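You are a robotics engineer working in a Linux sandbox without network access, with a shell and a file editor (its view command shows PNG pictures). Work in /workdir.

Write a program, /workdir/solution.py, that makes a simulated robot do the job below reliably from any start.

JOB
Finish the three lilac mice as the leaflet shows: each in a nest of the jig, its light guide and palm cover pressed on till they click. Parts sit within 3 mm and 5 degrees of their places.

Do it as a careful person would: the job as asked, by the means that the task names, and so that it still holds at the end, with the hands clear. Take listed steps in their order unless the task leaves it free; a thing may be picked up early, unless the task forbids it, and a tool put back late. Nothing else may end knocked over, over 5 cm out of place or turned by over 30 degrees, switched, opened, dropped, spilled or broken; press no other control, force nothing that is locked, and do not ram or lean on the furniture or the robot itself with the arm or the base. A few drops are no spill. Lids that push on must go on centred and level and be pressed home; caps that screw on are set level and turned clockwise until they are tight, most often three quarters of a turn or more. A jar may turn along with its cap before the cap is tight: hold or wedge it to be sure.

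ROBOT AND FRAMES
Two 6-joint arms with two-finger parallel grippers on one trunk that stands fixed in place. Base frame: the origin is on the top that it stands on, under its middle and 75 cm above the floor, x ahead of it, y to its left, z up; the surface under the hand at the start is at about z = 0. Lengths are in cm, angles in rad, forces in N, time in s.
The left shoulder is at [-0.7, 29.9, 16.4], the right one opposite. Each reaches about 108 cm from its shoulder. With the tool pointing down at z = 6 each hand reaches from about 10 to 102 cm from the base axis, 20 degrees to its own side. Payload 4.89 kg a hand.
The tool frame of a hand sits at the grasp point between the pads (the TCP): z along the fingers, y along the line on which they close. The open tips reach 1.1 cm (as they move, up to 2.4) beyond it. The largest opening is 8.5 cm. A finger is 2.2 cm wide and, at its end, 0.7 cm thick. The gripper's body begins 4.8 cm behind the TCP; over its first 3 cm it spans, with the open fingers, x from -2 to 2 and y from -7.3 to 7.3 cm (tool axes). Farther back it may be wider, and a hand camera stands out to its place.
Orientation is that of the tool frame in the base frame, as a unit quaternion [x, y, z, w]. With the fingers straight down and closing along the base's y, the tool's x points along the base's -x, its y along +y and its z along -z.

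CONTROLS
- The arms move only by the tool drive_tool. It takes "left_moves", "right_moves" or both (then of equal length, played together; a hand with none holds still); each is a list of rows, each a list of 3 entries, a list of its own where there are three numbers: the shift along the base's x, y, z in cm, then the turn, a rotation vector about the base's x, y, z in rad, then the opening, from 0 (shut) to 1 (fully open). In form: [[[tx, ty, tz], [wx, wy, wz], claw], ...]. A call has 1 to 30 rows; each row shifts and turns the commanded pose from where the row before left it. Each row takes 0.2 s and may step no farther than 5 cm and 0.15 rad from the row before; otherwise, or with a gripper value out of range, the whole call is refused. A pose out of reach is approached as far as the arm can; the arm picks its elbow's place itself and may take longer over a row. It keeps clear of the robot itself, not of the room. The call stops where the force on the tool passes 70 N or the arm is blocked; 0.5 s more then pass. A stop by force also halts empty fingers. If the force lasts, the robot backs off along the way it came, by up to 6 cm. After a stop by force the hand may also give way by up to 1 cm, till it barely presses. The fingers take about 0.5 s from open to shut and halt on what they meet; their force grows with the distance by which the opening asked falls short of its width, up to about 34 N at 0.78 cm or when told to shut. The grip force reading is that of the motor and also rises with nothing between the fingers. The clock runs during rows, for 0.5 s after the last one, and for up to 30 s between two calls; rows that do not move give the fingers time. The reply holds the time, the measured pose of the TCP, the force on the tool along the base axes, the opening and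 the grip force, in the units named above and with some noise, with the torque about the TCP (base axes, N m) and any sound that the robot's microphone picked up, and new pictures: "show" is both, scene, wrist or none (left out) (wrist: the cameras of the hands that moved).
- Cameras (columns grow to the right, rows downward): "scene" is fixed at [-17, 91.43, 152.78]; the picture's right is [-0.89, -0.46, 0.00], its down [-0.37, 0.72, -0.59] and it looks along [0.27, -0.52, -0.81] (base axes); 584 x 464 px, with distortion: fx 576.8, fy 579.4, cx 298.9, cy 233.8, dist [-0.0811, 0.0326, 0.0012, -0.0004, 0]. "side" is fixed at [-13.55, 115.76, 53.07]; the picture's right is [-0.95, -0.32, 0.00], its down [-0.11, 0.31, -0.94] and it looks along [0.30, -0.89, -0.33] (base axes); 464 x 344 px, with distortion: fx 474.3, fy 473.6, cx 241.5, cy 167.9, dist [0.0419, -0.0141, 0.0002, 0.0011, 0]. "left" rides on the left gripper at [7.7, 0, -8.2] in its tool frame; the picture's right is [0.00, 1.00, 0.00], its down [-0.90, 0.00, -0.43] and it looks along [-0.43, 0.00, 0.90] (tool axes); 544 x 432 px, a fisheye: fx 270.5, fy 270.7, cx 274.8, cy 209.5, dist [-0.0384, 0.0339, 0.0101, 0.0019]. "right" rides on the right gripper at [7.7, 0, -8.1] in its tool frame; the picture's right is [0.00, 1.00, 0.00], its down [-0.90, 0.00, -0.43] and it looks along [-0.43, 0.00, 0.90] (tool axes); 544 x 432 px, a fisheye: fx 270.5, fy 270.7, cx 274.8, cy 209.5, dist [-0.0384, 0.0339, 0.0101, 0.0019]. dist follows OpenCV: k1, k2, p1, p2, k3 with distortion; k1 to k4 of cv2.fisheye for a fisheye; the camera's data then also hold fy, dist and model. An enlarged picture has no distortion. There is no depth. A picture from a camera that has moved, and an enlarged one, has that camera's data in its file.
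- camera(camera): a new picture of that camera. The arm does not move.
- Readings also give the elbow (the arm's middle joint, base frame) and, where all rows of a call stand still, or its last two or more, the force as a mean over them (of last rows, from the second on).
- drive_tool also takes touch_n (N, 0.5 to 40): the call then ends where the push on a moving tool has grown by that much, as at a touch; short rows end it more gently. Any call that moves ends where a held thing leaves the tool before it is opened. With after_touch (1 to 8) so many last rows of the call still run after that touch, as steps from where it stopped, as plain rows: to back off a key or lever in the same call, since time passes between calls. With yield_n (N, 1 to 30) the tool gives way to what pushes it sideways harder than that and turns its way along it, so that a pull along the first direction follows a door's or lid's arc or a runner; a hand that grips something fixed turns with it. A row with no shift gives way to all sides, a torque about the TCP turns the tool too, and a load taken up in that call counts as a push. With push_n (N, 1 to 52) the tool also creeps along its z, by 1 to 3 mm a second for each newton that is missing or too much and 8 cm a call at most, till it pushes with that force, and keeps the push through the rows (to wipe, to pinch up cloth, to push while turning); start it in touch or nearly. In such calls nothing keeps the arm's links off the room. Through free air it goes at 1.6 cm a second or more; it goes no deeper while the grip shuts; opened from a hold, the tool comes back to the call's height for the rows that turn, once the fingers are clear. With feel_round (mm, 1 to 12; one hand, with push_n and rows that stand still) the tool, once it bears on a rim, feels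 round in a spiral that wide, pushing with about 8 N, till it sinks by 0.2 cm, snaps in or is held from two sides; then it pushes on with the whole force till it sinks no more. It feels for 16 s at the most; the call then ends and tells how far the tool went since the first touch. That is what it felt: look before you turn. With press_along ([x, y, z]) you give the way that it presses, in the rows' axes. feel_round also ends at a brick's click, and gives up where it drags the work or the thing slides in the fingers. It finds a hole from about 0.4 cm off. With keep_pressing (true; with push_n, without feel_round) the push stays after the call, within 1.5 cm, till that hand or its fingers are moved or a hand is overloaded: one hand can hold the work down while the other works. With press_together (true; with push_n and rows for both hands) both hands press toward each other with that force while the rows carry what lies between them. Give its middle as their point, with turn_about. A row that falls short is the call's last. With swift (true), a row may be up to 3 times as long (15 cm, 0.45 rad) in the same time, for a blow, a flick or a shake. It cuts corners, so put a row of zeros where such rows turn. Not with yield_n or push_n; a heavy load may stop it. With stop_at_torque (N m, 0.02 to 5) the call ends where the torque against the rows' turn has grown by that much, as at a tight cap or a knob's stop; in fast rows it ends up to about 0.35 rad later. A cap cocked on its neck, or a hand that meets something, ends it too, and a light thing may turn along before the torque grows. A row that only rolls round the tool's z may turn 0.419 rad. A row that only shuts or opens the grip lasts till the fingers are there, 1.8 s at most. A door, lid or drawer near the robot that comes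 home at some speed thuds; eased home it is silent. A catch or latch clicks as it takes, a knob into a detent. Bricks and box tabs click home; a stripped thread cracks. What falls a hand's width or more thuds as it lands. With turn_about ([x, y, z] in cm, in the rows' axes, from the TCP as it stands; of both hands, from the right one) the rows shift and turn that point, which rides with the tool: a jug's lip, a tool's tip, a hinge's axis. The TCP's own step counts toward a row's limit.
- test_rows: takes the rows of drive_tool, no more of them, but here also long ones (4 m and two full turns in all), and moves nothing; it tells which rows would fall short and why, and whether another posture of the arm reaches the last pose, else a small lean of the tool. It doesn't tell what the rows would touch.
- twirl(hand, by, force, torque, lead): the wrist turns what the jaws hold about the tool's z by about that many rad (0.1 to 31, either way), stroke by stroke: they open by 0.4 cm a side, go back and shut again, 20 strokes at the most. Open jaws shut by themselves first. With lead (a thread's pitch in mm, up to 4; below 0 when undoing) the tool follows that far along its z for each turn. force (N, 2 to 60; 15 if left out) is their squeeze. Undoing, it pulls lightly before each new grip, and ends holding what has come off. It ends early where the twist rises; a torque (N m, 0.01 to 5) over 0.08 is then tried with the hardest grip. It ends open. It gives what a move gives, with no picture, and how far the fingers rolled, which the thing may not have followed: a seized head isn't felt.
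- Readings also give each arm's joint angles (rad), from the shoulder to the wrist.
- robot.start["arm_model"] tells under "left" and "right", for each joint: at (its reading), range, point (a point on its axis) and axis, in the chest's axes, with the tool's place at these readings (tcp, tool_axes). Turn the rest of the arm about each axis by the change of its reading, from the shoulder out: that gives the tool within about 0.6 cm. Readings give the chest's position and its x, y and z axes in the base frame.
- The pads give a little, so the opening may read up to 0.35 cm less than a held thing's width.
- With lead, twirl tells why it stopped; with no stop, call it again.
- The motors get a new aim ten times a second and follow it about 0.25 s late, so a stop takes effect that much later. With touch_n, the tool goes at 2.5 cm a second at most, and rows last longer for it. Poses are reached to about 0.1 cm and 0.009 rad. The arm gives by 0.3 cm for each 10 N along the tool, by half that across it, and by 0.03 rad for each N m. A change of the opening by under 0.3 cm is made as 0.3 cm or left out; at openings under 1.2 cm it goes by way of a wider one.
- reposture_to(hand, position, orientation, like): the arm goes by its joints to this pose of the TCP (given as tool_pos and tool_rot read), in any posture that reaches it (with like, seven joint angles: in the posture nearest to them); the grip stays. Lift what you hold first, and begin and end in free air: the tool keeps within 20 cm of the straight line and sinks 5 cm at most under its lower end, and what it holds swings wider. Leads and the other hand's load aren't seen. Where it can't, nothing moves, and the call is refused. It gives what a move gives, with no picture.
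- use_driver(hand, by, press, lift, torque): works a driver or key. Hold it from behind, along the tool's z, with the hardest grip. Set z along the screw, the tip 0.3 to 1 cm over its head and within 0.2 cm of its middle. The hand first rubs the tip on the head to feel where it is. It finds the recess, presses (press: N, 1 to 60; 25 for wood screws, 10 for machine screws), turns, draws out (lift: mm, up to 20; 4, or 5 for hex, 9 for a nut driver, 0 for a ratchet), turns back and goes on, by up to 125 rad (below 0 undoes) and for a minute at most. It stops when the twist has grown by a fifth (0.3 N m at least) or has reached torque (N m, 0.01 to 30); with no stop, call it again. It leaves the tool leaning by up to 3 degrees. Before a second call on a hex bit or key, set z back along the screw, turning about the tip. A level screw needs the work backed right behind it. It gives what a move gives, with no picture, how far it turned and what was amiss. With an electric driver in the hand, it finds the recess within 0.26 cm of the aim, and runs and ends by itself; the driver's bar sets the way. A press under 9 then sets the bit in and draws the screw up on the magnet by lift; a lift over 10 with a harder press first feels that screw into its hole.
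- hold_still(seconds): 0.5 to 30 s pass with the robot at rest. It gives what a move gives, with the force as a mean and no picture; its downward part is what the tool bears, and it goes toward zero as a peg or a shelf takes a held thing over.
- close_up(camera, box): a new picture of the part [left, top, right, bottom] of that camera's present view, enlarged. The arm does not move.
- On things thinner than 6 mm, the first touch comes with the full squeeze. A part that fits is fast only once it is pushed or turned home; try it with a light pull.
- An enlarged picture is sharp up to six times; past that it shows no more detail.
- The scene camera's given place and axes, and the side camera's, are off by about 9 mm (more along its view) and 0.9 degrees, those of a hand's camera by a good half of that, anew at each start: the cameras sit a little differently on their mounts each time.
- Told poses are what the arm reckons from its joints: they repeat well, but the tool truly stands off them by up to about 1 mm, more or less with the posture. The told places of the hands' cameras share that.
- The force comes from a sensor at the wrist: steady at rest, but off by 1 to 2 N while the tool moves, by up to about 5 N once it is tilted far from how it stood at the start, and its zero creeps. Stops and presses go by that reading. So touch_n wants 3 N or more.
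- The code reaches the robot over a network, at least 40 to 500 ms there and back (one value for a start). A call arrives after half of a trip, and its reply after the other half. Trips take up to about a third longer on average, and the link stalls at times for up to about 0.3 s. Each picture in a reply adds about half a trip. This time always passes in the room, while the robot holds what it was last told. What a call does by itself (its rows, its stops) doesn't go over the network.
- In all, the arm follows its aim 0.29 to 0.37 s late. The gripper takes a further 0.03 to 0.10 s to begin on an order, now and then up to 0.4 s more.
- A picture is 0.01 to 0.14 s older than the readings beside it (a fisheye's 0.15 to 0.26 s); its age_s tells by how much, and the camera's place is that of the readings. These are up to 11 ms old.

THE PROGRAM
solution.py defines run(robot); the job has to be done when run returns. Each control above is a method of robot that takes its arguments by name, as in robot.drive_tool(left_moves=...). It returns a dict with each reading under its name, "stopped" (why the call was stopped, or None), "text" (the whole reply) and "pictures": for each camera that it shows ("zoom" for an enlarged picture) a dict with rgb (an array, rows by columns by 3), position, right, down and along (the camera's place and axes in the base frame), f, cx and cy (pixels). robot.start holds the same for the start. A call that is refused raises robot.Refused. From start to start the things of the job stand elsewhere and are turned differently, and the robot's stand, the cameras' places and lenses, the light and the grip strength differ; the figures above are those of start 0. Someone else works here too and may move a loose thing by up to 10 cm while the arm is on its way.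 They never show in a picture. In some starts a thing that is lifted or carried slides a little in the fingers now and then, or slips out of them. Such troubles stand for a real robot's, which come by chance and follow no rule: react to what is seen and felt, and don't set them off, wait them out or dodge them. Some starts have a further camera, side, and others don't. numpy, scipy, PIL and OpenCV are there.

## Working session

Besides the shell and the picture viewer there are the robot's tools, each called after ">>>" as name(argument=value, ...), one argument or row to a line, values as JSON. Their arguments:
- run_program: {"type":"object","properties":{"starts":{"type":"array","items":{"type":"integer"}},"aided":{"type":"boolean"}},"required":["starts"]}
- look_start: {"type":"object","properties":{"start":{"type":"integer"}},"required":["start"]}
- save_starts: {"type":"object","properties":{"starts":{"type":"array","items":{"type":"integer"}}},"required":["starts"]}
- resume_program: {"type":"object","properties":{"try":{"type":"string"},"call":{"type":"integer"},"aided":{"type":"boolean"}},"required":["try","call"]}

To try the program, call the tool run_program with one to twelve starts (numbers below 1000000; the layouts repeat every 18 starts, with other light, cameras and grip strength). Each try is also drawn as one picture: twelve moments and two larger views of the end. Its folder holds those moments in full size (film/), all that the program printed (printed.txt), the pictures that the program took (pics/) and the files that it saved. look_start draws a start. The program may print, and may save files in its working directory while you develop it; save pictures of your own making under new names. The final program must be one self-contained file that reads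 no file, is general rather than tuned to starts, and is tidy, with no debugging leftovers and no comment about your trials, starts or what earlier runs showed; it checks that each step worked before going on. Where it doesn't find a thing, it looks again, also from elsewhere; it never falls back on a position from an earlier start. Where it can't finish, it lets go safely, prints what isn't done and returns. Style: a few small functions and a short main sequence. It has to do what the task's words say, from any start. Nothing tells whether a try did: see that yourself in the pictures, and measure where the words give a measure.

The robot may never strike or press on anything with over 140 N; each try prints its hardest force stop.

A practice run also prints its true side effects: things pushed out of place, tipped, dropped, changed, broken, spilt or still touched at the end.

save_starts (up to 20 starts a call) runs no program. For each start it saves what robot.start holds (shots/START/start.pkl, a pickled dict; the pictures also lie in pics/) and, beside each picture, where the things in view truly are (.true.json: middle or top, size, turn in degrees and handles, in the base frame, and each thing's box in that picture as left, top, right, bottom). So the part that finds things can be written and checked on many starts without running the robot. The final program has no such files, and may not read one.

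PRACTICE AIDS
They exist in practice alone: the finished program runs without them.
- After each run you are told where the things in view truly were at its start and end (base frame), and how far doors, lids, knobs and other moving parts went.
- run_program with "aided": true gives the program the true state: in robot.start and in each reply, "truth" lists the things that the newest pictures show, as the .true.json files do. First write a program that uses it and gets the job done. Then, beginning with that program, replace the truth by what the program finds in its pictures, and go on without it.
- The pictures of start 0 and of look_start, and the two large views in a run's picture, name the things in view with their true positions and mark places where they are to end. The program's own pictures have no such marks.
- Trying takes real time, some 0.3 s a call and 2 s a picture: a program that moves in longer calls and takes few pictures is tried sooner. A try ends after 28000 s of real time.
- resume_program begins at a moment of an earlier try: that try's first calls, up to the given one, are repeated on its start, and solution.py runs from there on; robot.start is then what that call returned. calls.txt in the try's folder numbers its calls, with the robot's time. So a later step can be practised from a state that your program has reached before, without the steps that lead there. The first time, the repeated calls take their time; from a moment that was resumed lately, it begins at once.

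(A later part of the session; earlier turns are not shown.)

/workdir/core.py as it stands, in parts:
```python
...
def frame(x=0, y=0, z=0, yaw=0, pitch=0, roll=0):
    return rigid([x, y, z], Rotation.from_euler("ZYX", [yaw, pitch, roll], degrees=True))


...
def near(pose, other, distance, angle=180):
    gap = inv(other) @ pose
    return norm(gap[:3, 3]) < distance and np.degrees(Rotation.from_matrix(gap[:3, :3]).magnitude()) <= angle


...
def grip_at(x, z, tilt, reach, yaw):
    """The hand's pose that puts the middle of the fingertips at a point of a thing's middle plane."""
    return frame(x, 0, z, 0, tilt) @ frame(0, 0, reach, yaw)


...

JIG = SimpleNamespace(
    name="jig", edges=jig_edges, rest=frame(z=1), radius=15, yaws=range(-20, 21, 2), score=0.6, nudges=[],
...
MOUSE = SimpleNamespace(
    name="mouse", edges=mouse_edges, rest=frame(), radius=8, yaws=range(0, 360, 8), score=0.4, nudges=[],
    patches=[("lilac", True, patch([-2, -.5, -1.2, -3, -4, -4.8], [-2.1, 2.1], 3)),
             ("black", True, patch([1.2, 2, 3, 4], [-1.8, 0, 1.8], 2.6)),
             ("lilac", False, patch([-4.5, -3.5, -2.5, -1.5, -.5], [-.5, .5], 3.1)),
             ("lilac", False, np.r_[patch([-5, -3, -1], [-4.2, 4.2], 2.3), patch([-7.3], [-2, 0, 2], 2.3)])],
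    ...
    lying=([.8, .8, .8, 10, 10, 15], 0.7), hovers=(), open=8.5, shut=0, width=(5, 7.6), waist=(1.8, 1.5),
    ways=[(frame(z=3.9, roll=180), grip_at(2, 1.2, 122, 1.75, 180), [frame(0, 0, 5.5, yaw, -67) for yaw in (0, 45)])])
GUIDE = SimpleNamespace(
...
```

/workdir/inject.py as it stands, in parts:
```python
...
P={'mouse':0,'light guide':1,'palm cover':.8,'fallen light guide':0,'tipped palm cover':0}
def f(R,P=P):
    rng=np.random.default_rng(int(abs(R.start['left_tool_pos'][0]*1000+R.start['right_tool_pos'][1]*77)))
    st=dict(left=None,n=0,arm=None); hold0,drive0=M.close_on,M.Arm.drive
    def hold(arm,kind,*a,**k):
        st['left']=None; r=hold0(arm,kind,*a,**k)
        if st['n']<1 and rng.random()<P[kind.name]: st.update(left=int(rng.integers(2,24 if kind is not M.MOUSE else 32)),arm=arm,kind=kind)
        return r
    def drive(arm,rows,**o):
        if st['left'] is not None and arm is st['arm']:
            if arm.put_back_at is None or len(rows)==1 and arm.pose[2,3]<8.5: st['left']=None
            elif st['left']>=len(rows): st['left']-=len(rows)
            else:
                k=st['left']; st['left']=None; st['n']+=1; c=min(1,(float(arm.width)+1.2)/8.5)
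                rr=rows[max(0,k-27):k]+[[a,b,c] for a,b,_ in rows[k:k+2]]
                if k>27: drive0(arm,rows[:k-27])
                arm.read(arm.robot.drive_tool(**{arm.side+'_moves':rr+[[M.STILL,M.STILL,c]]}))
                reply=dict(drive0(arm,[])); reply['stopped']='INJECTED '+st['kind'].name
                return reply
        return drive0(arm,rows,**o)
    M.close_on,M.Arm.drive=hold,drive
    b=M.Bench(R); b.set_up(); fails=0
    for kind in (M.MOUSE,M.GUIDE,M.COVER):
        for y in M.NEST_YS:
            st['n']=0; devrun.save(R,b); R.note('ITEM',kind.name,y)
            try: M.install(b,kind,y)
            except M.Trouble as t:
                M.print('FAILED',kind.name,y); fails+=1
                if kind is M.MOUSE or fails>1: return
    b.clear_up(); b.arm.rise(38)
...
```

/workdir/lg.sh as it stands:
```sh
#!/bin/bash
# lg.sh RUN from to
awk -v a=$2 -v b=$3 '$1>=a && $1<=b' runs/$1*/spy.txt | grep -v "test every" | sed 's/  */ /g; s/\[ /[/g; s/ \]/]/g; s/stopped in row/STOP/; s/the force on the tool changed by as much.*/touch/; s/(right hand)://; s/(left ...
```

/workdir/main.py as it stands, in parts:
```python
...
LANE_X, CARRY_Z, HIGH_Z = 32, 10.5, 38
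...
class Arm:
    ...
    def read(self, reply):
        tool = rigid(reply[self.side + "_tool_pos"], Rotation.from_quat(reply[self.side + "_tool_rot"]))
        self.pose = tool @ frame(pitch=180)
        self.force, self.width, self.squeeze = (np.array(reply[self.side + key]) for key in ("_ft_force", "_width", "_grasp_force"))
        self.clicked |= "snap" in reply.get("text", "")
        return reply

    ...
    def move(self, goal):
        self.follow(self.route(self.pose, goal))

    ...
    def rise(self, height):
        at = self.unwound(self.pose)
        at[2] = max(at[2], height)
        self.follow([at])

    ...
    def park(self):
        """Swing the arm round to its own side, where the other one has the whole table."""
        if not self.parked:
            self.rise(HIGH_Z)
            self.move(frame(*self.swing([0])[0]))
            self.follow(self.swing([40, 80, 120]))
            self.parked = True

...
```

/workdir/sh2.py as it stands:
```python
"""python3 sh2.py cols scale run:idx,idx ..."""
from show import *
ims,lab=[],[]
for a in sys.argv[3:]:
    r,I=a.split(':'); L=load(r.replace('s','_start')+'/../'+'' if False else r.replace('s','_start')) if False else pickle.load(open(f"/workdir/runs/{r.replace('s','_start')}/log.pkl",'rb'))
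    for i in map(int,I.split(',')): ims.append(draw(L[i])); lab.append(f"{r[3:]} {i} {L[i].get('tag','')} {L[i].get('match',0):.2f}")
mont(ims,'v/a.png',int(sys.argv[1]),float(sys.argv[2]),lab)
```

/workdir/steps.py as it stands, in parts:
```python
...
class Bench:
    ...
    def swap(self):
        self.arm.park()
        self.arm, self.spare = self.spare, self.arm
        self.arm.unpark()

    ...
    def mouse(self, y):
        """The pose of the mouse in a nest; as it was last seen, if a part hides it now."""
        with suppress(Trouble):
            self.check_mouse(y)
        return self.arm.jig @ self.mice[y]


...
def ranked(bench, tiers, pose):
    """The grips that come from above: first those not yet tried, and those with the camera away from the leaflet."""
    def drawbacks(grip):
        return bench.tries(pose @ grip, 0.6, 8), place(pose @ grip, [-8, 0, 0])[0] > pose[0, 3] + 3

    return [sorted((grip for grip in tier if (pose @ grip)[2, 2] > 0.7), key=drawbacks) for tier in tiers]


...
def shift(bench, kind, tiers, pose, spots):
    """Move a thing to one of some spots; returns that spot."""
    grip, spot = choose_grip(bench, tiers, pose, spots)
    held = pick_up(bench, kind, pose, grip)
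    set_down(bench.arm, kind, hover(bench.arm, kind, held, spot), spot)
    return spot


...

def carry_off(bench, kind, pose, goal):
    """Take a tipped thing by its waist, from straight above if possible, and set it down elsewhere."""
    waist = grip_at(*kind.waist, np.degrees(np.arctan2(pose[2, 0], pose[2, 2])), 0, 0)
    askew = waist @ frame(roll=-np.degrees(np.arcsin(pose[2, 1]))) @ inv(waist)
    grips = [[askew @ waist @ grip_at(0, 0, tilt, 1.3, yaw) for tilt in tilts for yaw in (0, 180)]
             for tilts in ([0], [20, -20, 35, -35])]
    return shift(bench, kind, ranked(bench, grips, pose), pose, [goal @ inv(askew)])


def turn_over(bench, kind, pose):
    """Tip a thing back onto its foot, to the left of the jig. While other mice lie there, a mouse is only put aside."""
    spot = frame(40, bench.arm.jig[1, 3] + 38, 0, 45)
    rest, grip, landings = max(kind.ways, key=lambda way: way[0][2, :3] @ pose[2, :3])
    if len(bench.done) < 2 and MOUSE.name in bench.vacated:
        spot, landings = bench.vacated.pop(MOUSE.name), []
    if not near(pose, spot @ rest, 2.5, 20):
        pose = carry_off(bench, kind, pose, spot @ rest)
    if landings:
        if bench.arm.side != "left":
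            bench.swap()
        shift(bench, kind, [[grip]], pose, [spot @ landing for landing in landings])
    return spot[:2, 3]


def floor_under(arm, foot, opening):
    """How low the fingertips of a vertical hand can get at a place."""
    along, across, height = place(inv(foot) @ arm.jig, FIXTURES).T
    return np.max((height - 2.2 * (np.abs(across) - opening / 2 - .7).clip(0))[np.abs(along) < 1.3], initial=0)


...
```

```bash
cd /workdir; ./lg.sh 053_start204 0 60 190 | cut -c1-190 | grep -v "test "; ./lg.sh 053_start204 300 430 170 | grep -E " [MRIP] |PRINT|STOP|ITEM"
```

```text
0 FROM /workdir/runs/032_start204/ 52 mouse -10
1 l 4 t 149.3 p [31.97, 0.4, 10.51] F [-0.2, 0.2, -0.3] w 0.0 g 26.0 
2 l 4 t 150.9 p [31.97, 0.4, 10.51] F [-0.2, 0.4, -0.3] w 0.0 g 26.5 
3 l 5 t 152.7 p [32.04, 0.44, 15.51] F [0.2, 0.1, -0.7] w 0.0 g 26.6 
4 l 4 t 154.4 p [32.04, 0.44, 15.51] F [0.2, 0.1, -0.7] w 0.0 g 27.0 
4 SAVED
4 ITEM mouse -10
5 l 4 t 156.6 p [32.04, 0.44, 15.51] F [0.3, 0.2, -0.9] w 8.52 g 0.0 
7 l 19 t 161.4 p [32.02, 5.93, 37.95] F [-0.4, 0.2, -0.7] w 8.52 g 0.0 
9 R l overtu #1 m=[0.16 1.] at [26.41 7.4 4.48 -121.25 -9.2 146.51] [25.4, 7.7, 2.7] 145
11 l 19 t 169.1 p [26.41, 7.43, 14.96] F [0.4, 0.0, 0.1] w 8.52 g 0.1 
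13 l 19 t 174.0 p [26.36, 7.4, 15.0] F [0.7, -0.3, -0.1] w 8.52 g 0.1 
15 l 19 t 178.8 p [26.43, 7.44, 14.96] F [0.2, -0.2, 0.1] w 8.52 g 0.0 
16 I #3 m=0.99 at [26.4 7.39 4.36 -121.3 -8.87 146.4] up 0.15 err [1. -0.31 1.66] 145
18 l 4 t 181.0 p [26.44, 7.44, 14.96] F [0.4, -0.2, 0.3] w 8.52 g 0.1 
19 l 6 t 183.0 p [24.65, 6.14, 11.72] F [0.2, -0.1, 0.1] w 8.52 g 0.1 
20 M pick_up l mouse #5 m=1.00 at [26.38 7.35 4.43 -121.27] d [0.06 0.03 -0.05 0.1 0.2 0.08] err [0.98 -0.35 1.73] -173.3 tilt 145
21 l 4 t 184.9 p [24.68, 6.03, 8.77] F [0.3, 0.5, 0.4] w 8.52 g 0.1 
22 l 17 {'touch_n': 6} t 189.1 p [24.6, 6.08, 4.75] F [0.0, 0.3, 0.8] w 8.52 g 0.1 
23 M pick_up l mouse #6 m=0.94 at [26.34 7.32 4.39 -121.34] d [0.04 -0. 0.05 0.11 0.03 -0.02] err [0.94 -0.38 1.69] -173.3 tilt 145
24 l 4 t 191.0 p [24.71, 6.08, 4.79] F [0.0, 0.0, 0.9] w 8.52 g 0.2 
25 l 4 t 192.7 p [24.59, 6.15, 4.8] F [0.3, -0.1, 0.5] w 8.52 g 0.0 
26 l 4 t 194.3 p [24.72, 6.08, 4.76] F [0.1, -0.7, 1.1] w 8.52 g 0.3 
27 l 4 t 196.3 p [24.14, 6.18, 5.45] F [-21.0, 8.3, 24.7] w 5.44 g 30.0 heard: click
28 l 5 t 197.5 p [24.69, 6.06, 9.68] F [0.1, -0.1, -0.6] w 0.0 g 25.5 STOP 3  the held thing left the tool; the commanded pose is now the measured one
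28 PRINT Trying again: the left arm did not arrive: STOP 3  the held thing left the tool; the commanded pose is now the measured one.
29 l 4 t 199.1 p [24.7, 6.05, 9.68] F [-0.1, -0.1, -0.3] w 0.0 g 25.2 
30 l 4 t 200.7 p [24.7, 6.05, 9.68] F [-0.1, 0.0, -0.2] w 0.0 g 25.1 
31 l 5 t 202.5 p [24.7, 6.12, 14.71] F [0.1, 0.2, -0.3] w 0.0 g 25.6 
32 l 4 t 204.1 p [24.7, 6.11, 14.7] F [0.2, 0.3, -0.4] w 0.0 g 25.2 
33 l 4 t 206.3 p [24.7, 6.11, 14.7] F [0.3, 0.2, -0.4] w 8.52 g 0.1 
35 l 18 t 210.9 p [32.0, 6.07, 37.99] F [-0.7, 0.8, -0.6] w 8.52 g 0.1 
37 R l overtu #8 m=[0.12 1.] at [26.46 7.58 4.51 -121.14 -9.27 147.06] [25.4, 7.8, 2.7] 146
39 l 19 t 218.8 p [26.47, 7.58, 14.99] F [0.8, 0.0, 0.3] w 8.52 g 0.0 
41 l 19 t 223.7 p [26.47, 7.54, 14.97] F [0.8, 0.4, 0.0] w 8.52 g 0.0 
43 l 19 t 228.6 p [26.45, 7.5, 14.98] F [0.3, 0.4, 0.1] w 8.52 g 0.0 
44 I #10 m=0.93 at [26.45 7.54 4.36 -121.05 -8.86 146.97] up 0.15 err [1.05 -0.26 1.66] 146
46 l 4 t 230.8 p [26.45, 7.5, 14.99] F [0.3, 0.3, 0.2] w 8.52 g 0.0 
47 l 30 t 237.6 p [32.02, 6.23, 11.75] F [-0.1, 0.2, 0.2] w 8.52 g 0.0 
48 l 7 t 239.8 p [24.78, 6.2, 11.71] F [0.2, 0.3, 0.3] w 8.52 g 0.2 
49 M pick_up l mouse #12 m=1.00 at [26.47 7.57 4.37 -121.15] d [-0.03 0.01 -0.01 0.18 0.09 -0.06] err [1.07 -0.23 1.67] -174.1 tilt 146
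50 l 4 t 241.7 p [24.73, 6.38, 8.75] F [0.0, -0.1, 0.5] w 8.52 g 0.1 
51 l 17 {'touch_n': 6} t 246.0 p [24.71, 6.23, 4.73] F [0.4, 0.2, 1.4] w 8.52 g 0.1 
52 M pick_up l mouse #13 m=1.00 at [26.48 7.55 4.35 -121.17] d [0.01 -0.03 -0. 0.03 0. -0.22] err [1.08 -0.25 1.65] -174.2 tilt 146
53 l 4 t 247.9 p [24.74, 6.23, 4.71] F [0.6, 0.0, 2.7] w 8.52 g 0.5 
54 l 4 t 249.5 p [24.73, 6.32, 4.74] F [0.8, -1.0, 1.4] w 8.52 g 0.1 
55 l 4 t 251.1 p [24.79, 6.29, 4.72] F [0.0, 0.0, 3.2] w 8.52 g 0.0 
56 l 4 t 252.9 p [24.34, 6.46, 5.37] F [-17.5, 7.0, 23.3] w 5.44 g 32.6 heard: click
57 l 5 t 254.1 p [24.76, 6.34, 9.7] F [0.2, 0.0, -0.5] w 0.0 g 23.7 STOP 3  the held thing left the tool; the commanded pose is now the measured one
57 PRINT Trying again: the left arm did not arrive: STOP 3  the held thing left the tool; the commanded pose is now the measured one.
58 l 4 t 255.7 p [24.76, 6.34, 9.7] F [-0.1, 0.0, -0.6] w 0.0 g 24.0 
59 l 4 t 257.3 p [24.76, 6.34, 9.7] F [-0.1, 0.2, -0.6] w 0.0 g 23.4 
60 l 5 t 259.1 p [24.76, 6.36, 14.71] F [-0.1, 0.2, -0.4] w 0.0 g 23.5 
301 R l overtu #78 m=[0.23 1.] at [28.55 9.64 4.04 -140.1 -8.92 168.34] [28.1, 9.6, 2.0] 165
308 I #80 m=0.99 at [28.52 9.63 3.97 -140.02 -9.26 168.42] up 0.16 err [0.42 0.03 1.97] 165
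312 M pick_up l mouse #82 m=1.00 at [28.5 9.61 3.98 -140.09] d [0.02 -0.01 -0.01 0.08 0.05 0.06] err [0.4 0.01 1.98] -178.1 tilt 165
315 M pick_up l mouse #83 m=1.00 at [28.57 9.59 3.92 -140.84] d [-0.05 -0.06 0.04 0.71 -0.23 0.45] err [0.47 -0.11 1.92] -177.8 tilt 166
326 l 8 {'touch_n': 5} t 751.1 p [41.49, 29.55, 3.87] F [-0.4, 0.9, 0.8] w 6.55 g 32.0 STOP 6  touch
333 M pick_up l mouse #84 m=1.00 at [39.18 27.14 3.85 42.82] d [-1.28 0.29 0.09 5.47 6.74 11.51] err [-0.12 -0.06 1.95] 179.8 tilt 173
336 M pick_up l mouse #85 m=1.00 at [39.16 27.12 3.78 42.88] d [-0.04 0. 0.07 -0.06 -0.45 -0.27] err [-0.14 -0.08 1.88] 179.9 tilt 173
341 l 5 t 782.9 p [41.63, 29.57, 10.51] F [-1.2, 2.9, -0.8] w 1.63 g 0.3 STOP 5  the held thing left the tool; the commanded pose is now the measured one
341 PRINT Trying again: the left arm did not arrive: STOP 5  the held thing left the tool; the commanded pose is now the measured one.
350 R l overtu #87 m=[0.17 1.] at [37.5 26.08 3.94 44.42 -7.27 178.34] [37.8, 26.0, 1.9] 172
357 I #89 m=0.98 at [37.56 25.96 3.87 44.48 -7.54 178.3] up 0.13 err [-0.24 -0.04 1.97] 172
361 M pick_up l mouse #91 m=1.00 at [37.56 25.94 3.83 44.48] d [-0.02 0.01 0.04 0. 0.29 -0.26] err [-0.24 -0.06 1.93] -179.5 tilt 172
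364 M pick_up l mouse #92 m=1.00 at [37.56 25.93 3.81 44.46] d [-0.01 0.01 0.02 0.01 -0.12 0.12] err [-0.24 -0.07 1.91] -179.5 tilt 172
374 l 8 {'touch_n': 5} t 843.1 p [41.41, 29.57, 3.81] F [0.0, 0.3, 1.3] w 6.6 g 31.8 STOP 6  touch
381 M pick_up l mouse #93 m=1.00 at [39.51 27.55 3.85 45.8] d [-0.74 0.08 0.06 -0.36 7.37 1.89] err [-0.19 -0.05 1.95] 179.8 tilt 173
384 M pick_up l mouse #94 m=1.00 at [39.51 27.54 3.8 45.82] d [-0.02 0.01 0.04 -0.02 -0.25 -0.21] err [-0.19 -0.06 1.9] 179.8 tilt 173
395 l 8 {'touch_n': 5} t 885.3 p [40.78, 28.89, 9.23] F [-0.5, 3.4, -0.5] w 6.55 g 32.7 STOP 5  touch
403 R l mouse #96 m=[0.98] at [42.62 30.72 0.12 44.59 -0.22 -0.17] [42.8, 30.5, 1.9] 0
407 M pick_up l mouse #97 m=1.00 at [42.73 30.62 0.02 44.58] d [0.01 -0.14 -0.1 -0.01 -0.08 0.21] err [-0.08 0.11 0.02] 0.6 tilt 0
410 M pick_up l mouse #98 m=1.00 at [42.7 30.58 0. 44.53] d [-0.04 -0.01 -0.01 -0.05 0.31 -0.] err [-0.1 0.08 0.] 0.5 tilt 0
418 M check_hold l mouse #99 m=1.00 at [37.61 -19.91 6.5 -0.26] d [-0.09 0.02 -0.04 -0.14 -0.16 0.08] err [0.01 0.09 -0.] -0.3 tilt 0
420 M check_hold l mouse #100 m=1.00 at [37.7 -19.86 3.54 0.27] d [0. 0. -0. 0.06 -0.02 0.04] err [0. 0.04 0.04] 0.3 tilt 0
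424 l 9 {'touch_n': 5} t 941.7 p [39.62, -19.89, 3.75] F [-0.5, 0.6, 0.9] w 6.6 g 33.1 STOP 9  touch
427 M seated l mouse #101 m=1.00 at [37.74 -19.91 1.05 0.31] d [0.03 -0.03 -0.04 0.1 -0.13 0.01] err [0.03 0.09 0.05] 0.3 tilt 0
427 PRINT DONE mouse -10
427 ITEM mouse 0
```

```bash
cd /workdir; ./lg.sh 053_start204 333 342 150 | grep -v "test "; ./lg.sh 053_start204 381 398 150 | grep -v "test "; python3 sh2.py 4 0.55 053s204:6,84,85,94
```

```text
333 M pick_up l mouse #84 m=1.00 at [39.18 27.14 3.85 42.82] d [-1.28 0.29 0.09 5.47 6.74 11.51] err [-0.12 -0.06 1.95] 179.8 tilt 173
334 l 9 t 770.5 p [44.01, 31.62, 6.59] F [-1.5, 3.0, -0.6] w 8.52 g 0.1 
335 l 17 {'touch_n': 6} t 774.7 p [41.69, 29.57, 4.09] F [-1.1, 3.3, -0.3] w 8.52 g 0.0 
336 M pick_up l mouse #85 m=1.00 at [39.16 27.12 3.78 42.88] d [-0.04 0. 0.07 -0.06 -0.45 -0.27] err [-0.14 -0.08 1.88] 179.9 tilt 173
337 l 4 t 776.6 p [41.79, 29.46, 4.05] F [-0.8, 2.6, -0.3] w 8.52 g 0.0 
338 l 4 t 778.2 p [41.8, 29.47, 4.04] F [-1.3, 2.8, -0.4] w 8.52 g 0.0 
339 l 4 t 779.8 p [41.66, 29.57, 4.02] F [-1.5, 2.7, -0.6] w 8.52 g 0.2 
340 l 4 t 781.6 p [41.65, 29.58, 4.04] F [-1.4, 2.5, -0.3] w 6.55 g 33.0 
341 l 5 t 782.9 p [41.63, 29.57, 10.51] F [-1.2, 2.9, -0.8] w 1.63 g 0.3 STOP 5  the held thing left the tool; the commanded pose is now the measured 
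341 PRINT Trying again: the left arm did not arrive: STOP 5  the held thing left the tool; the commanded pose is now the measured one.
342 l 4 t 784.5 p [41.63, 29.57, 10.5] F [-1.1, 2.5, -0.9] w 0.0 g 26.2 
381 M pick_up l mouse #93 m=1.00 at [39.51 27.55 3.85 45.8] d [-0.74 0.08 0.06 -0.36 7.37 1.89] err [-0.19 -0.05 1.95] 179.8 tilt 173
382 l 5 t 854.0 p [44.14, 32.27, 6.52] F [-0.8, 2.8, -0.4] w 8.47 g 0.0 
383 l 17 {'touch_n': 6} t 858.2 p [41.9, 29.98, 4.0] F [-1.2, 2.8, -0.6] w 8.47 g 0.0 
384 M pick_up l mouse #94 m=1.00 at [39.51 27.54 3.8 45.82] d [-0.02 0.01 0.04 -0.02 -0.25 -0.21] err [-0.19 -0.06 1.9] 179.8 tilt 173
385 l 4 t 860.1 p [41.87, 30.09, 4.0] F [-1.1, 2.4, -0.6] w 8.47 g 0.0 
386 l 4 t 861.7 p [41.97, 30.09, 4.0] F [-1.2, 2.4, -0.6] w 8.47 g 0.0 
387 l 4 t 863.3 p [42.01, 30.0, 4.08] F [-1.2, 3.2, -1.0] w 8.47 g 0.2 
388 l 4 t 865.1 p [42.01, 30.0, 4.1] F [-1.1, 3.0, -0.7] w 6.55 g 32.5 
389 l 5 t 867.0 p [41.96, 30.07, 10.47] F [-1.0, 2.5, -2.0] w 6.55 g 32.6 
390 l 30 t 873.8 p [32.04, 29.28, 13.1] F [-0.1, 1.0, -1.6] w 6.55 g 32.6 
391 l 20 t 878.6 p [40.76, 28.86, 14.4] F [-1.9, 3.0, -1.5] w 6.55 g 32.8 
392 l 5 t 880.4 p [40.8, 28.85, 10.01] F [-1.5, 3.0, -1.0] w 6.55 g 32.7 
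393 l 4 t 882.0 p [40.77, 28.96, 10.02] F [-1.6, 3.0, -1.3] w 6.55 g 32.4 
394 l 4 t 883.6 p [40.88, 28.89, 9.94] F [-1.5, 2.7, -1.3] w 6.55 g 33.6 
395 l 8 {'touch_n': 5} t 885.3 p [40.78, 28.89, 9.23] F [-0.5, 3.4, -0.5] w 6.55 g 32.7 STOP 5  touch
396 l 4 t 887.1 p [40.78, 28.89, 9.22] F [-1.1, 2.9, -1.0] w 7.85 g 0.1 
397 l 5 t 889.1 p [43.73, 31.76, 12.12] F [-1.7, 2.5, -1.4] w 7.85 g 0.0 
398 l 4 t 890.9 p [43.73, 31.76, 12.12] F [-1.6, 2.6, -1.5] w 8.52 g 0.1 
```

View /workdir/v/a.png

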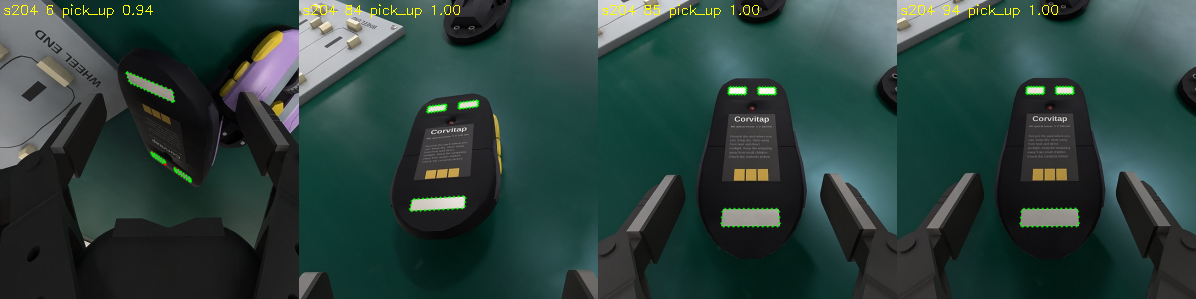

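```bash
cd /workdir; python3 - <<'E'
s=open('core.py').read()
s=s.replace('''ways=[(frame(z=3.9, roll=180), grip_at(2, 1.2, 122, 1.75, 180), [frame(0, 0, 5.5, yaw, -67) for yaw in (0, 45)])])''','''ways=[(frame(0, 0, 3.8, 0, -7, 180), grip_at(2, 1.2, 115, 1.75, 180), [frame(0, 0, 5.4, yaw, -60) for yaw in (0, 45)])])''')
s=s.replace('''JIG = SimpleNamespace(''','''def waist_grips(kind, tilts):
    return [grip_at(*kind.waist, tilt, 0, 0) @ frame(roll=roll) @ frame(0, 0, 1.3, yaw)
            for roll in (0, 15, -15) for tilt in tilts for yaw in (0, 180)]


JIG = SimpleNamespace(''',1)
open('core.py','w').write(s)
s=open('steps.py').read()
a=s.index('def carry_off('); b=s.index('def floor_under(')
s=s[:a]+'''def turn_over(bench, kind, pose):
    """Tip a thing back onto its foot, to the left of the jig. While other mice lie there, a mouse is only put aside."""
    spot, upright = frame(40, bench.arm.jig[1, 3] + 38, 0, 45), np.degrees(np.arctan2(pose[2, 0], pose[2, 2]))
    rest, grip, landings = max(kind.ways, key=lambda way: way[0][2, :3] @ pose[2, :3])
    if len(bench.done) < 2 and MOUSE.name in bench.vacated:
        spot, landings = bench.vacated[MOUSE.name], []
    if not near(pose, spot @ rest, 2.5, 20):
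        grips = [waist_grips(kind, np.add(upright, tilts)) for tilts in ([0], [20, -20, 35, -35])]
        pose = shift(bench, kind, ranked(bench, grips, pose), pose, [spot @ rest])
    bench.vacated.pop(MOUSE.name, None)
    if landings:
        if bench.arm.side != "left":
            bench.swap()
        shift(bench, kind, [[grip]], pose, [spot @ landing for landing in landings])
    return spot[:2, 3]


'''+s[b:]
open('steps.py','w').write(s)
E
cat core.py arm.py steps.py > main.py
```

```text
(no output)
```

>>> resume_program(
  try="032_start204",
  call=71,
  aided=true,
)

```text
start 204: the program ran to its end; ended at 628 s after 249 calls; force stops 0; side effects: none; picture: runs/054_start204/film.png
truly, at the start (base frame, cm): bare lilac mouse middle [21.1, 11.2, 1.9], turned -70.0 degrees; bare lilac mouse middle [43.5, 16.3, 1.9], turned 135.0 degrees; bare lilac mouse middle [21.5, 36.8, 1.9], turned -147.0 degrees; pink light guide middle [28.8, -33.8, 1.6], turned -90.0 degrees; lilac palm cover middle [27.8, -44.0, 1.6], turned -95.0 degrees; pink light guide middle [37.0, -33.8, 1.6], turned -90.0 degrees; lilac palm cover middle [37.1, -43.4, 1.6], turned -79.0 degrees; pink light guide middle [45.2, -33.8, 1.6], turned -90.0 degrees; lilac palm cover middle [45.2, -43.1, 1.6], turned -90.0 degrees; leaflet middle [64.4, 3.4, 13.3], turned -91.0 degrees; yellow scroll wheel middle [36.0, -79.5, 1.8], turned -90.0 degrees; brass weight middle [43.0, -80.0, 0.8], turned -90.0 degrees; green circuit board middle [36.6, -89.2, 2.1], turned -90.0 degrees; yellow speed button middle [44.2, 17.0, 3.4], slid to -0.0 (shut 0.0, open 0.1); right mouse button middle [46.7, 17.0, 2.7], turned to -0.0 degrees (shut 0.0, open 1.0); scroll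 wheel middle [46.0, 18.8, 2.4], turned to -0.0 degrees (shut 0.0, open 360.0)
truly, at the end (base frame, cm): bare lilac mouse middle [37.7, -20.1, 2.9], turned -90.0 degrees; bare lilac mouse middle [37.6, 0.0, 2.9], turned -90.0 degrees; bare lilac mouse middle [37.6, -10.0, 2.9], turned -90.0 degrees; pink light guide middle [28.8, -33.8, 1.6], turned -90.0 degrees; lilac palm cover middle [27.8, -44.0, 1.6], turned -95.0 degrees; pink light guide middle [37.0, -33.8, 1.6], turned -90.0 degrees; lilac palm cover middle [37.1, -43.4, 1.6], turned -79.0 degrees; pink light guide middle [45.2, -33.8, 1.6], turned -90.0 degrees; lilac palm cover middle [45.2, -43.1, 1.6], turned -90.0 degrees; yellow speed button middle [36.7, 0.0, 4.4], slid to -0.0 (shut 0.0, open 0.1); left mouse button middle [35.0, -1.8, 3.7], turned to -0.0 degrees (shut 0.0, open 1.0); right mouse button middle [35.0, 1.8, 3.7], turned to -0.0 degrees (shut 0.0, open 1.0); yellow thumb button middle [36.4, -3.1, 3.2], slid to -0.0 (shut 0.0, open 0.1); scroll wheel middle [34.2, 0.0, 3.4], turned to -29.0 degrees (shut 0.0, open 360.0); right mouse button middle [34.9, -8.2, 3.7], turned to -0.0 degrees (shut 0.0, open 1.0); yellow speed button middle [36.6, -10.0, 4.4], slid to -0.0 (shut 0.0, open 0.1)
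truly, parts that move: yellow speed button slides from 0 (shut) to 1 (open) mm: -0 at the start, -0 to -0 on the way, -0 at the end; right mouse button turns from 0 (shut) to 1 (open) degrees: -0 at the start, -0 to -0 on the way, -0 at the end; scroll wheel turns from 0 (shut) to 360 (open) degrees: -0 at the start, -29 to -0 on the way, -29 at the end; right mouse button turns from 0 (shut) to 1 (open) degrees: -0 at the start, -0 to -0 on the way, -0 at the end; yellow thumb button slides from 0 (shut) to 1 (open) mm: -0 at the start, -0 to -0 on the way, -0 at the end; left mouse button turns from 0 (shut) to 1 (open) degrees: -0 at the start, -0 to -0 on the way, -0 at the end; right mouse button turns from 0 (shut) to 1 (open) degrees: -0 at the start, -0 to -0 on the way, -0 at the end; right mouse button turns from 0 (shut) to 1 (open) degrees: -0 at the start, -0 to -0 on the way, -0 at the end
63 DONE mouse -10
101 DONE mouse 0
128 no mouse was found.
173 right : out of reach.
245 DONE mouse 10
calls 249 pics 61 t 627.4 real 735
```

```bash
cd /workdir; ./lg.sh 054_start204 101 250 170 | grep -E " [MRIP] |PRINT|STOP|ITEM"; ./lg.sh 054_start204 145 176 190
```

```text
101 M seated r mouse #20 m=1.00 at [37.58 -10.01 0.97 -0.2] d [-0.03 -0.01 -0.05 -0.14 -0.25 0.01] err [-0.03 -0.01 -0.03] -0.2 tilt 0
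101 PRINT DONE mouse 0
101 ITEM mouse 10
106 R r mouse #22 m=[0.09] NONE at [37.61 -35.63 -0.46 13.28 -4.14 3.53] [37.7, -20.1, 2.9] 0
107 R r mouse #23 m=[0.1] NONE at [32.43 -41.64 0.15 -87.48 0.18 -3.42] [37.7, -20.1, 2.9] 0
112 R r mouse #25 m=[0.18] NONE at [60.03 -9.51 -0.35 178.21 -8.87 2.41] [37.6, -10.0, 2.9] 0
113 R r mouse #26 m=[0.14] NONE at [42.72 -35.51 -0.02 158.69 -2.79 2.28] [37.7, -20.1, 2.9] 0
114 R r mouse #27 m=[0.17] NONE at [35.08 -36.72 0.61 152.57 -3.35 1.94] [37.7, -20.1, 2.9] 0
115 R r mouse #28 m=[0.09] NONE at [32.38 -42.34 0.12 -89.08 0.36 -3.51] [37.7, -20.1, 2.9] 0
124 R r mouse #31 m=[0.14] NONE at [43.01 -37.24 0.24 152.9 -2.83 3.81] [37.7, -20.1, 2.9] 0
128 R r mouse #33 m=[0.26] NONE at [63.53 3.97 0.07 -13.69 -10.92 4.55] [43.4, 16.4, 1.9] 173
128 PRINT Trying again: no mouse was found.
137 R r mouse #35 m=[0.24 0.29] NONE at [40.63 -45.04 0.27 -94.98 3.85 -1.49] [37.7, -20.1, 2.9] 0
138 R r overtu #36 m=[0.21 0.27] NONE at [63.1 3.91 3.51 168.68 -0.16 169.48] [43.4, 16.4, 1.9] 173
142 R r overtu #38 m=[0.09 0.39] NONE at [41.92 -36.66 3.49 -24.57 -21.12 -104.17] [37.7, -20.1, 2.9] 0
143 R r overtu #39 m=[0.22 0.29] NONE at [40.51 -43.53 3.75 -102.63 10.8 163.62] [37.7, -20.1, 2.9] 0
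144 R r overtu #40 m=[0.21 0.39] NONE at [59.98 -2.58 4.68 100.94 -9.64 -130.83] [37.6, -10.0, 2.9] 0
145 R r overtu #41 m=[0.19 1.] at [43.52 16.25 3.93 -135.21 -7.59 179.94] [43.4, 16.4, 1.9] 173
152 I #43 m=0.98 at [43.58 16.51 3.77 -135.29 -7.35 -179.99] up 0.13 err [0.18 0.11 1.87] 173
156 M pick_up r mouse #45 m=1.00 at [43.57 16.51 3.71 -135.28] d [-0.01 0.01 0.06 -0. 0.01 -0.03] err [0.17 0.11 1.81] 179.7 tilt 173
159 M pick_up r mouse #46 m=1.00 at [43.6 16.5 3.72 -135.26] d [-0.01 -0.03 -0.01 -0.02 0.03 0.06] err [0.2 0.1 1.82] 179.7 tilt 173
170 r 9 {'touch_n': 5} t 457.2 p [41.49, 29.38, 3.8] F [-0.3, 1.1, 1.4] w 6.6 g 32.6 STOP 8  touch
173 PRINT Trying again: the right arm did not arrive: out of reach.
184 R r overtu #48 m=[0.15 1.] at [39.96 27.9 3.9 45.2 -7.32 -179.88] [40.2, 28.1, 1.9] 172
191 I #50 m=1.00 at [40.02 27.94 3.78 45.19 -7.64 -179.93] up 0.13 err [-0.18 -0.16 1.88] 172
201 M pick_up l mouse #52 m=1.00 at [40.03 28.05 3.82 45.48] d [0.09 -0.08 -0.03 -0.29 -0.27 0.22] err [-0.17 -0.05 1.92] -179.5 tilt 172
204 M pick_up l mouse #53 m=1.00 at [40.02 28.02 3.78 45.46] d [-0.03 0.01 0.03 0.02 -0.17 -0.03] err [-0.18 -0.08 1.88] -179.5 tilt 172
213 l 9 {'touch_n': 5} t 562.8 p [41.01, 28.99, 8.93] F [-1.4, 2.4, -0.8] w 6.55 g 33.3 STOP 6  touch
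221 R l mouse #55 m=[0.98] at [42.13 30.23 0.15 45.07 -0.3 -0.23] [42.2, 30.1, 1.9] 0
225 M pick_up l mouse #56 m=1.00 at [42.23 30.1 0.03 45.03] d [-0.03 -0.16 -0.12 -0.03 0.06 0.17] err [0.02 -0. 0.03] 0.0 tilt 0
228 M pick_up l mouse #57 m=1.00 at [42.21 30.12 0. 45.03] d [-0. 0.03 -0.03 -0. 0.21 0.11] err [0.01 0.02 0.] 0.0 tilt 0
236 M check_hold l mouse #58 m=1.00 at [37.56 0.11 6.53 -0.07] d [-0.1 0.03 -0.08 -0.41 0.28 0.14] err [-0.02 0.11 0.03] -0.1 tilt 0
238 M check_hold l mouse #59 m=1.00 at [37.63 0.08 3.5 -0.1] d [-0. -0. 0. -0.03 0.02 -0.01] err [0.03 0.07 0.] -0.1 tilt 0
242 l 8 {'touch_n': 5} t 616.8 p [39.51, 0.08, 3.82] F [0.5, 0.2, 1.0] w 6.6 g 32.3 STOP 7  touch
245 M seated l mouse #60 m=1.00 at [37.63 0.1 1.04 0.33] d [-0.01 -0.01 -0.07 0.13 -0.11 -0.02] err [0.03 0.1 0.04] 0.3 tilt 0
245 PRINT DONE mouse 10
145 R r overtu #41 m=[0.19 1.] at [43.52 16.25 3.93 -135.21 -7.59 179.94] [43.4, 16.4, 1.9] 173
147 r 23 t 410.1 p [43.55, 16.18, 15.04] F [0.4, 1.2, -0.3] w 8.52 g 0.1 
149 r 23 t 415.8 p [43.43, 16.3, 15.04] F [0.5, 1.3, 0.2] w 8.52 g 0.0 
151 r 23 t 421.5 p [43.54, 16.3, 15.05] F [-1.7, 1.1, -0.2] w 8.52 g 0.1 
152 I #43 m=0.98 at [43.58 16.51 3.77 -135.29 -7.35 -179.99] up 0.13 err [0.18 0.11 1.87] 173
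154 r 4 t 423.6 p [43.54, 16.3, 15.05] F [-1.3, 1.5, -0.5] w 8.52 g 0.1 
155 r 7 t 425.8 p [42.18, 15.16, 10.79] F [-0.2, 1.1, 0.3] w 8.52 g 0.0 
156 M pick_up r mouse #45 m=1.00 at [43.57 16.51 3.71 -135.28] d [-0.01 0.01 0.06 -0. 0.01 -0.03] err [0.17 0.11 1.81] 179.7 tilt 173
157 r 4 t 427.8 p [42.22, 15.05, 7.7] F [0.0, 1.6, -0.3] w 8.52 g 0.0 
158 r 17 {'touch_n': 6} t 432.0 p [42.21, 15.18, 3.86] F [0.5, 0.7, 1.2] w 8.52 g 0.0 
159 M pick_up r mouse #46 m=1.00 at [43.6 16.5 3.72 -135.26] d [-0.01 -0.03 -0.01 -0.02 0.03 0.06] err [0.2 0.1 1.82] 179.7 tilt 173
160 r 4 t 433.9 p [42.13, 15.15, 3.72] F [0.4, 0.5, 0.7] w 8.52 g 0.0 
161 r 4 t 435.5 p [42.12, 15.16, 3.72] F [-0.1, 1.2, 0.0] w 8.52 g 0.1 
162 r 4 t 437.1 p [42.21, 15.06, 3.8] F [0.0, 0.3, -0.6] w 8.52 g 0.0 
163 r 4 t 439.3 p [42.22, 15.06, 3.84] F [-0.2, 0.5, -0.6] w 6.6 g 32.1 
164 r 5 t 441.1 p [42.22, 15.07, 10.44] F [0.3, 1.3, -1.3] w 6.6 g 32.9 
165 r 30 t 447.9 p [35.11, 29.29, 10.43] F [-0.7, 1.2, -0.8] w 6.6 g 32.4 
166 r 6 t 449.9 p [41.35, 29.28, 9.34] F [-0.1, 1.4, -0.3] w 6.6 g 32.6 
167 r 5 t 451.7 p [41.41, 29.47, 4.99] F [0.0, 1.8, -0.8] w 6.6 g 32.6 
168 r 4 t 453.3 p [41.4, 29.33, 5.06] F [-0.3, 1.1, -0.8] w 6.6 g 32.4 
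169 r 4 t 454.9 p [41.36, 29.47, 5.03] F [-0.2, 1.7, -0.8] w 6.6 g 32.6 
170 r 9 {'touch_n': 5} t 457.2 p [41.49, 29.38, 3.8] F [-0.3, 1.1, 1.4] w 6.6 g 32.6 STOP 8  touch
171 r 4 t 459.0 p [41.49, 29.38, 3.8] F [-0.1, 1.3, 0.4] w 7.88 g 0.0 
172 r 5 t 460.8 p [41.45, 29.46, 8.79] F [-0.4, 1.7, -1.0] w 7.88 g 0.0 
173 r 12 t 463.4 p [41.42, 29.35, 36.37] F [-0.2, 0.7, -0.3] w 7.88 g 0.0 right hand out of reach, approached as far as the arm can: row 9 (row 9: joint 3 at its end (1 is at the shoulder); 
173 PRINT Trying again: the right arm did not arrive: out of reach.
174 r 4 t 465.0 p [41.43, 29.32, 36.33] F [0.0, 0.8, -0.1] w 7.88 g 0.0 
175 r 4 t 466.6 p [41.43, 29.32, 36.33] F [0.0, 0.9, -0.1] w 7.88 g 0.0 
176 r 5 t 467.6 p [41.42, 29.21, 36.67] F [-0.7, 1.3, -0.1] w 7.88 g 0.1 right hand out of reach, approached as far as the arm can: row 1 (row 1: joint 3 at its end (1 is at the shoulder); s
```

```bash
cd /workdir; python3 - <<'E'
s=open('arm.py').read()
s=s.replace('''            self.rise(HIGH_Z)
            self.move(frame(*self.swing''','''            with suppress(Trouble):
                self.rise(HIGH_Z)
            self.move(frame(*self.swing''')
open('arm.py','w').write(s)
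s=open('inject.py').read()
s=s.replace("def f(R,P=P):","def f(R,P=P,N=1,kinds=None):").replace("st['n']<1","st['n']<N").replace("for kind in (M.MOUSE,M.GUIDE,M.COVER):","for kind in kinds or (M.MOUSE,M.GUIDE,M.COVER):").replace("rng.random()<P[kind.name]","rng.random()<P.get(kind.name,0)")
open('inject.py','w').write(s)
E
cat core.py arm.py steps.py > main.py; cp main.py keep/main_055.py
cat > injm.py <<'E'
import devrun, inject, main as M
def run(robot): devrun.run(robot,lambda R: inject.f(R,{'mouse':1},3,[M.MOUSE]))
E
printf "import sys; sys.path.insert(0,'/workdir')\nfrom injm import run\n" > solution.py
```

```text
(no output)
```

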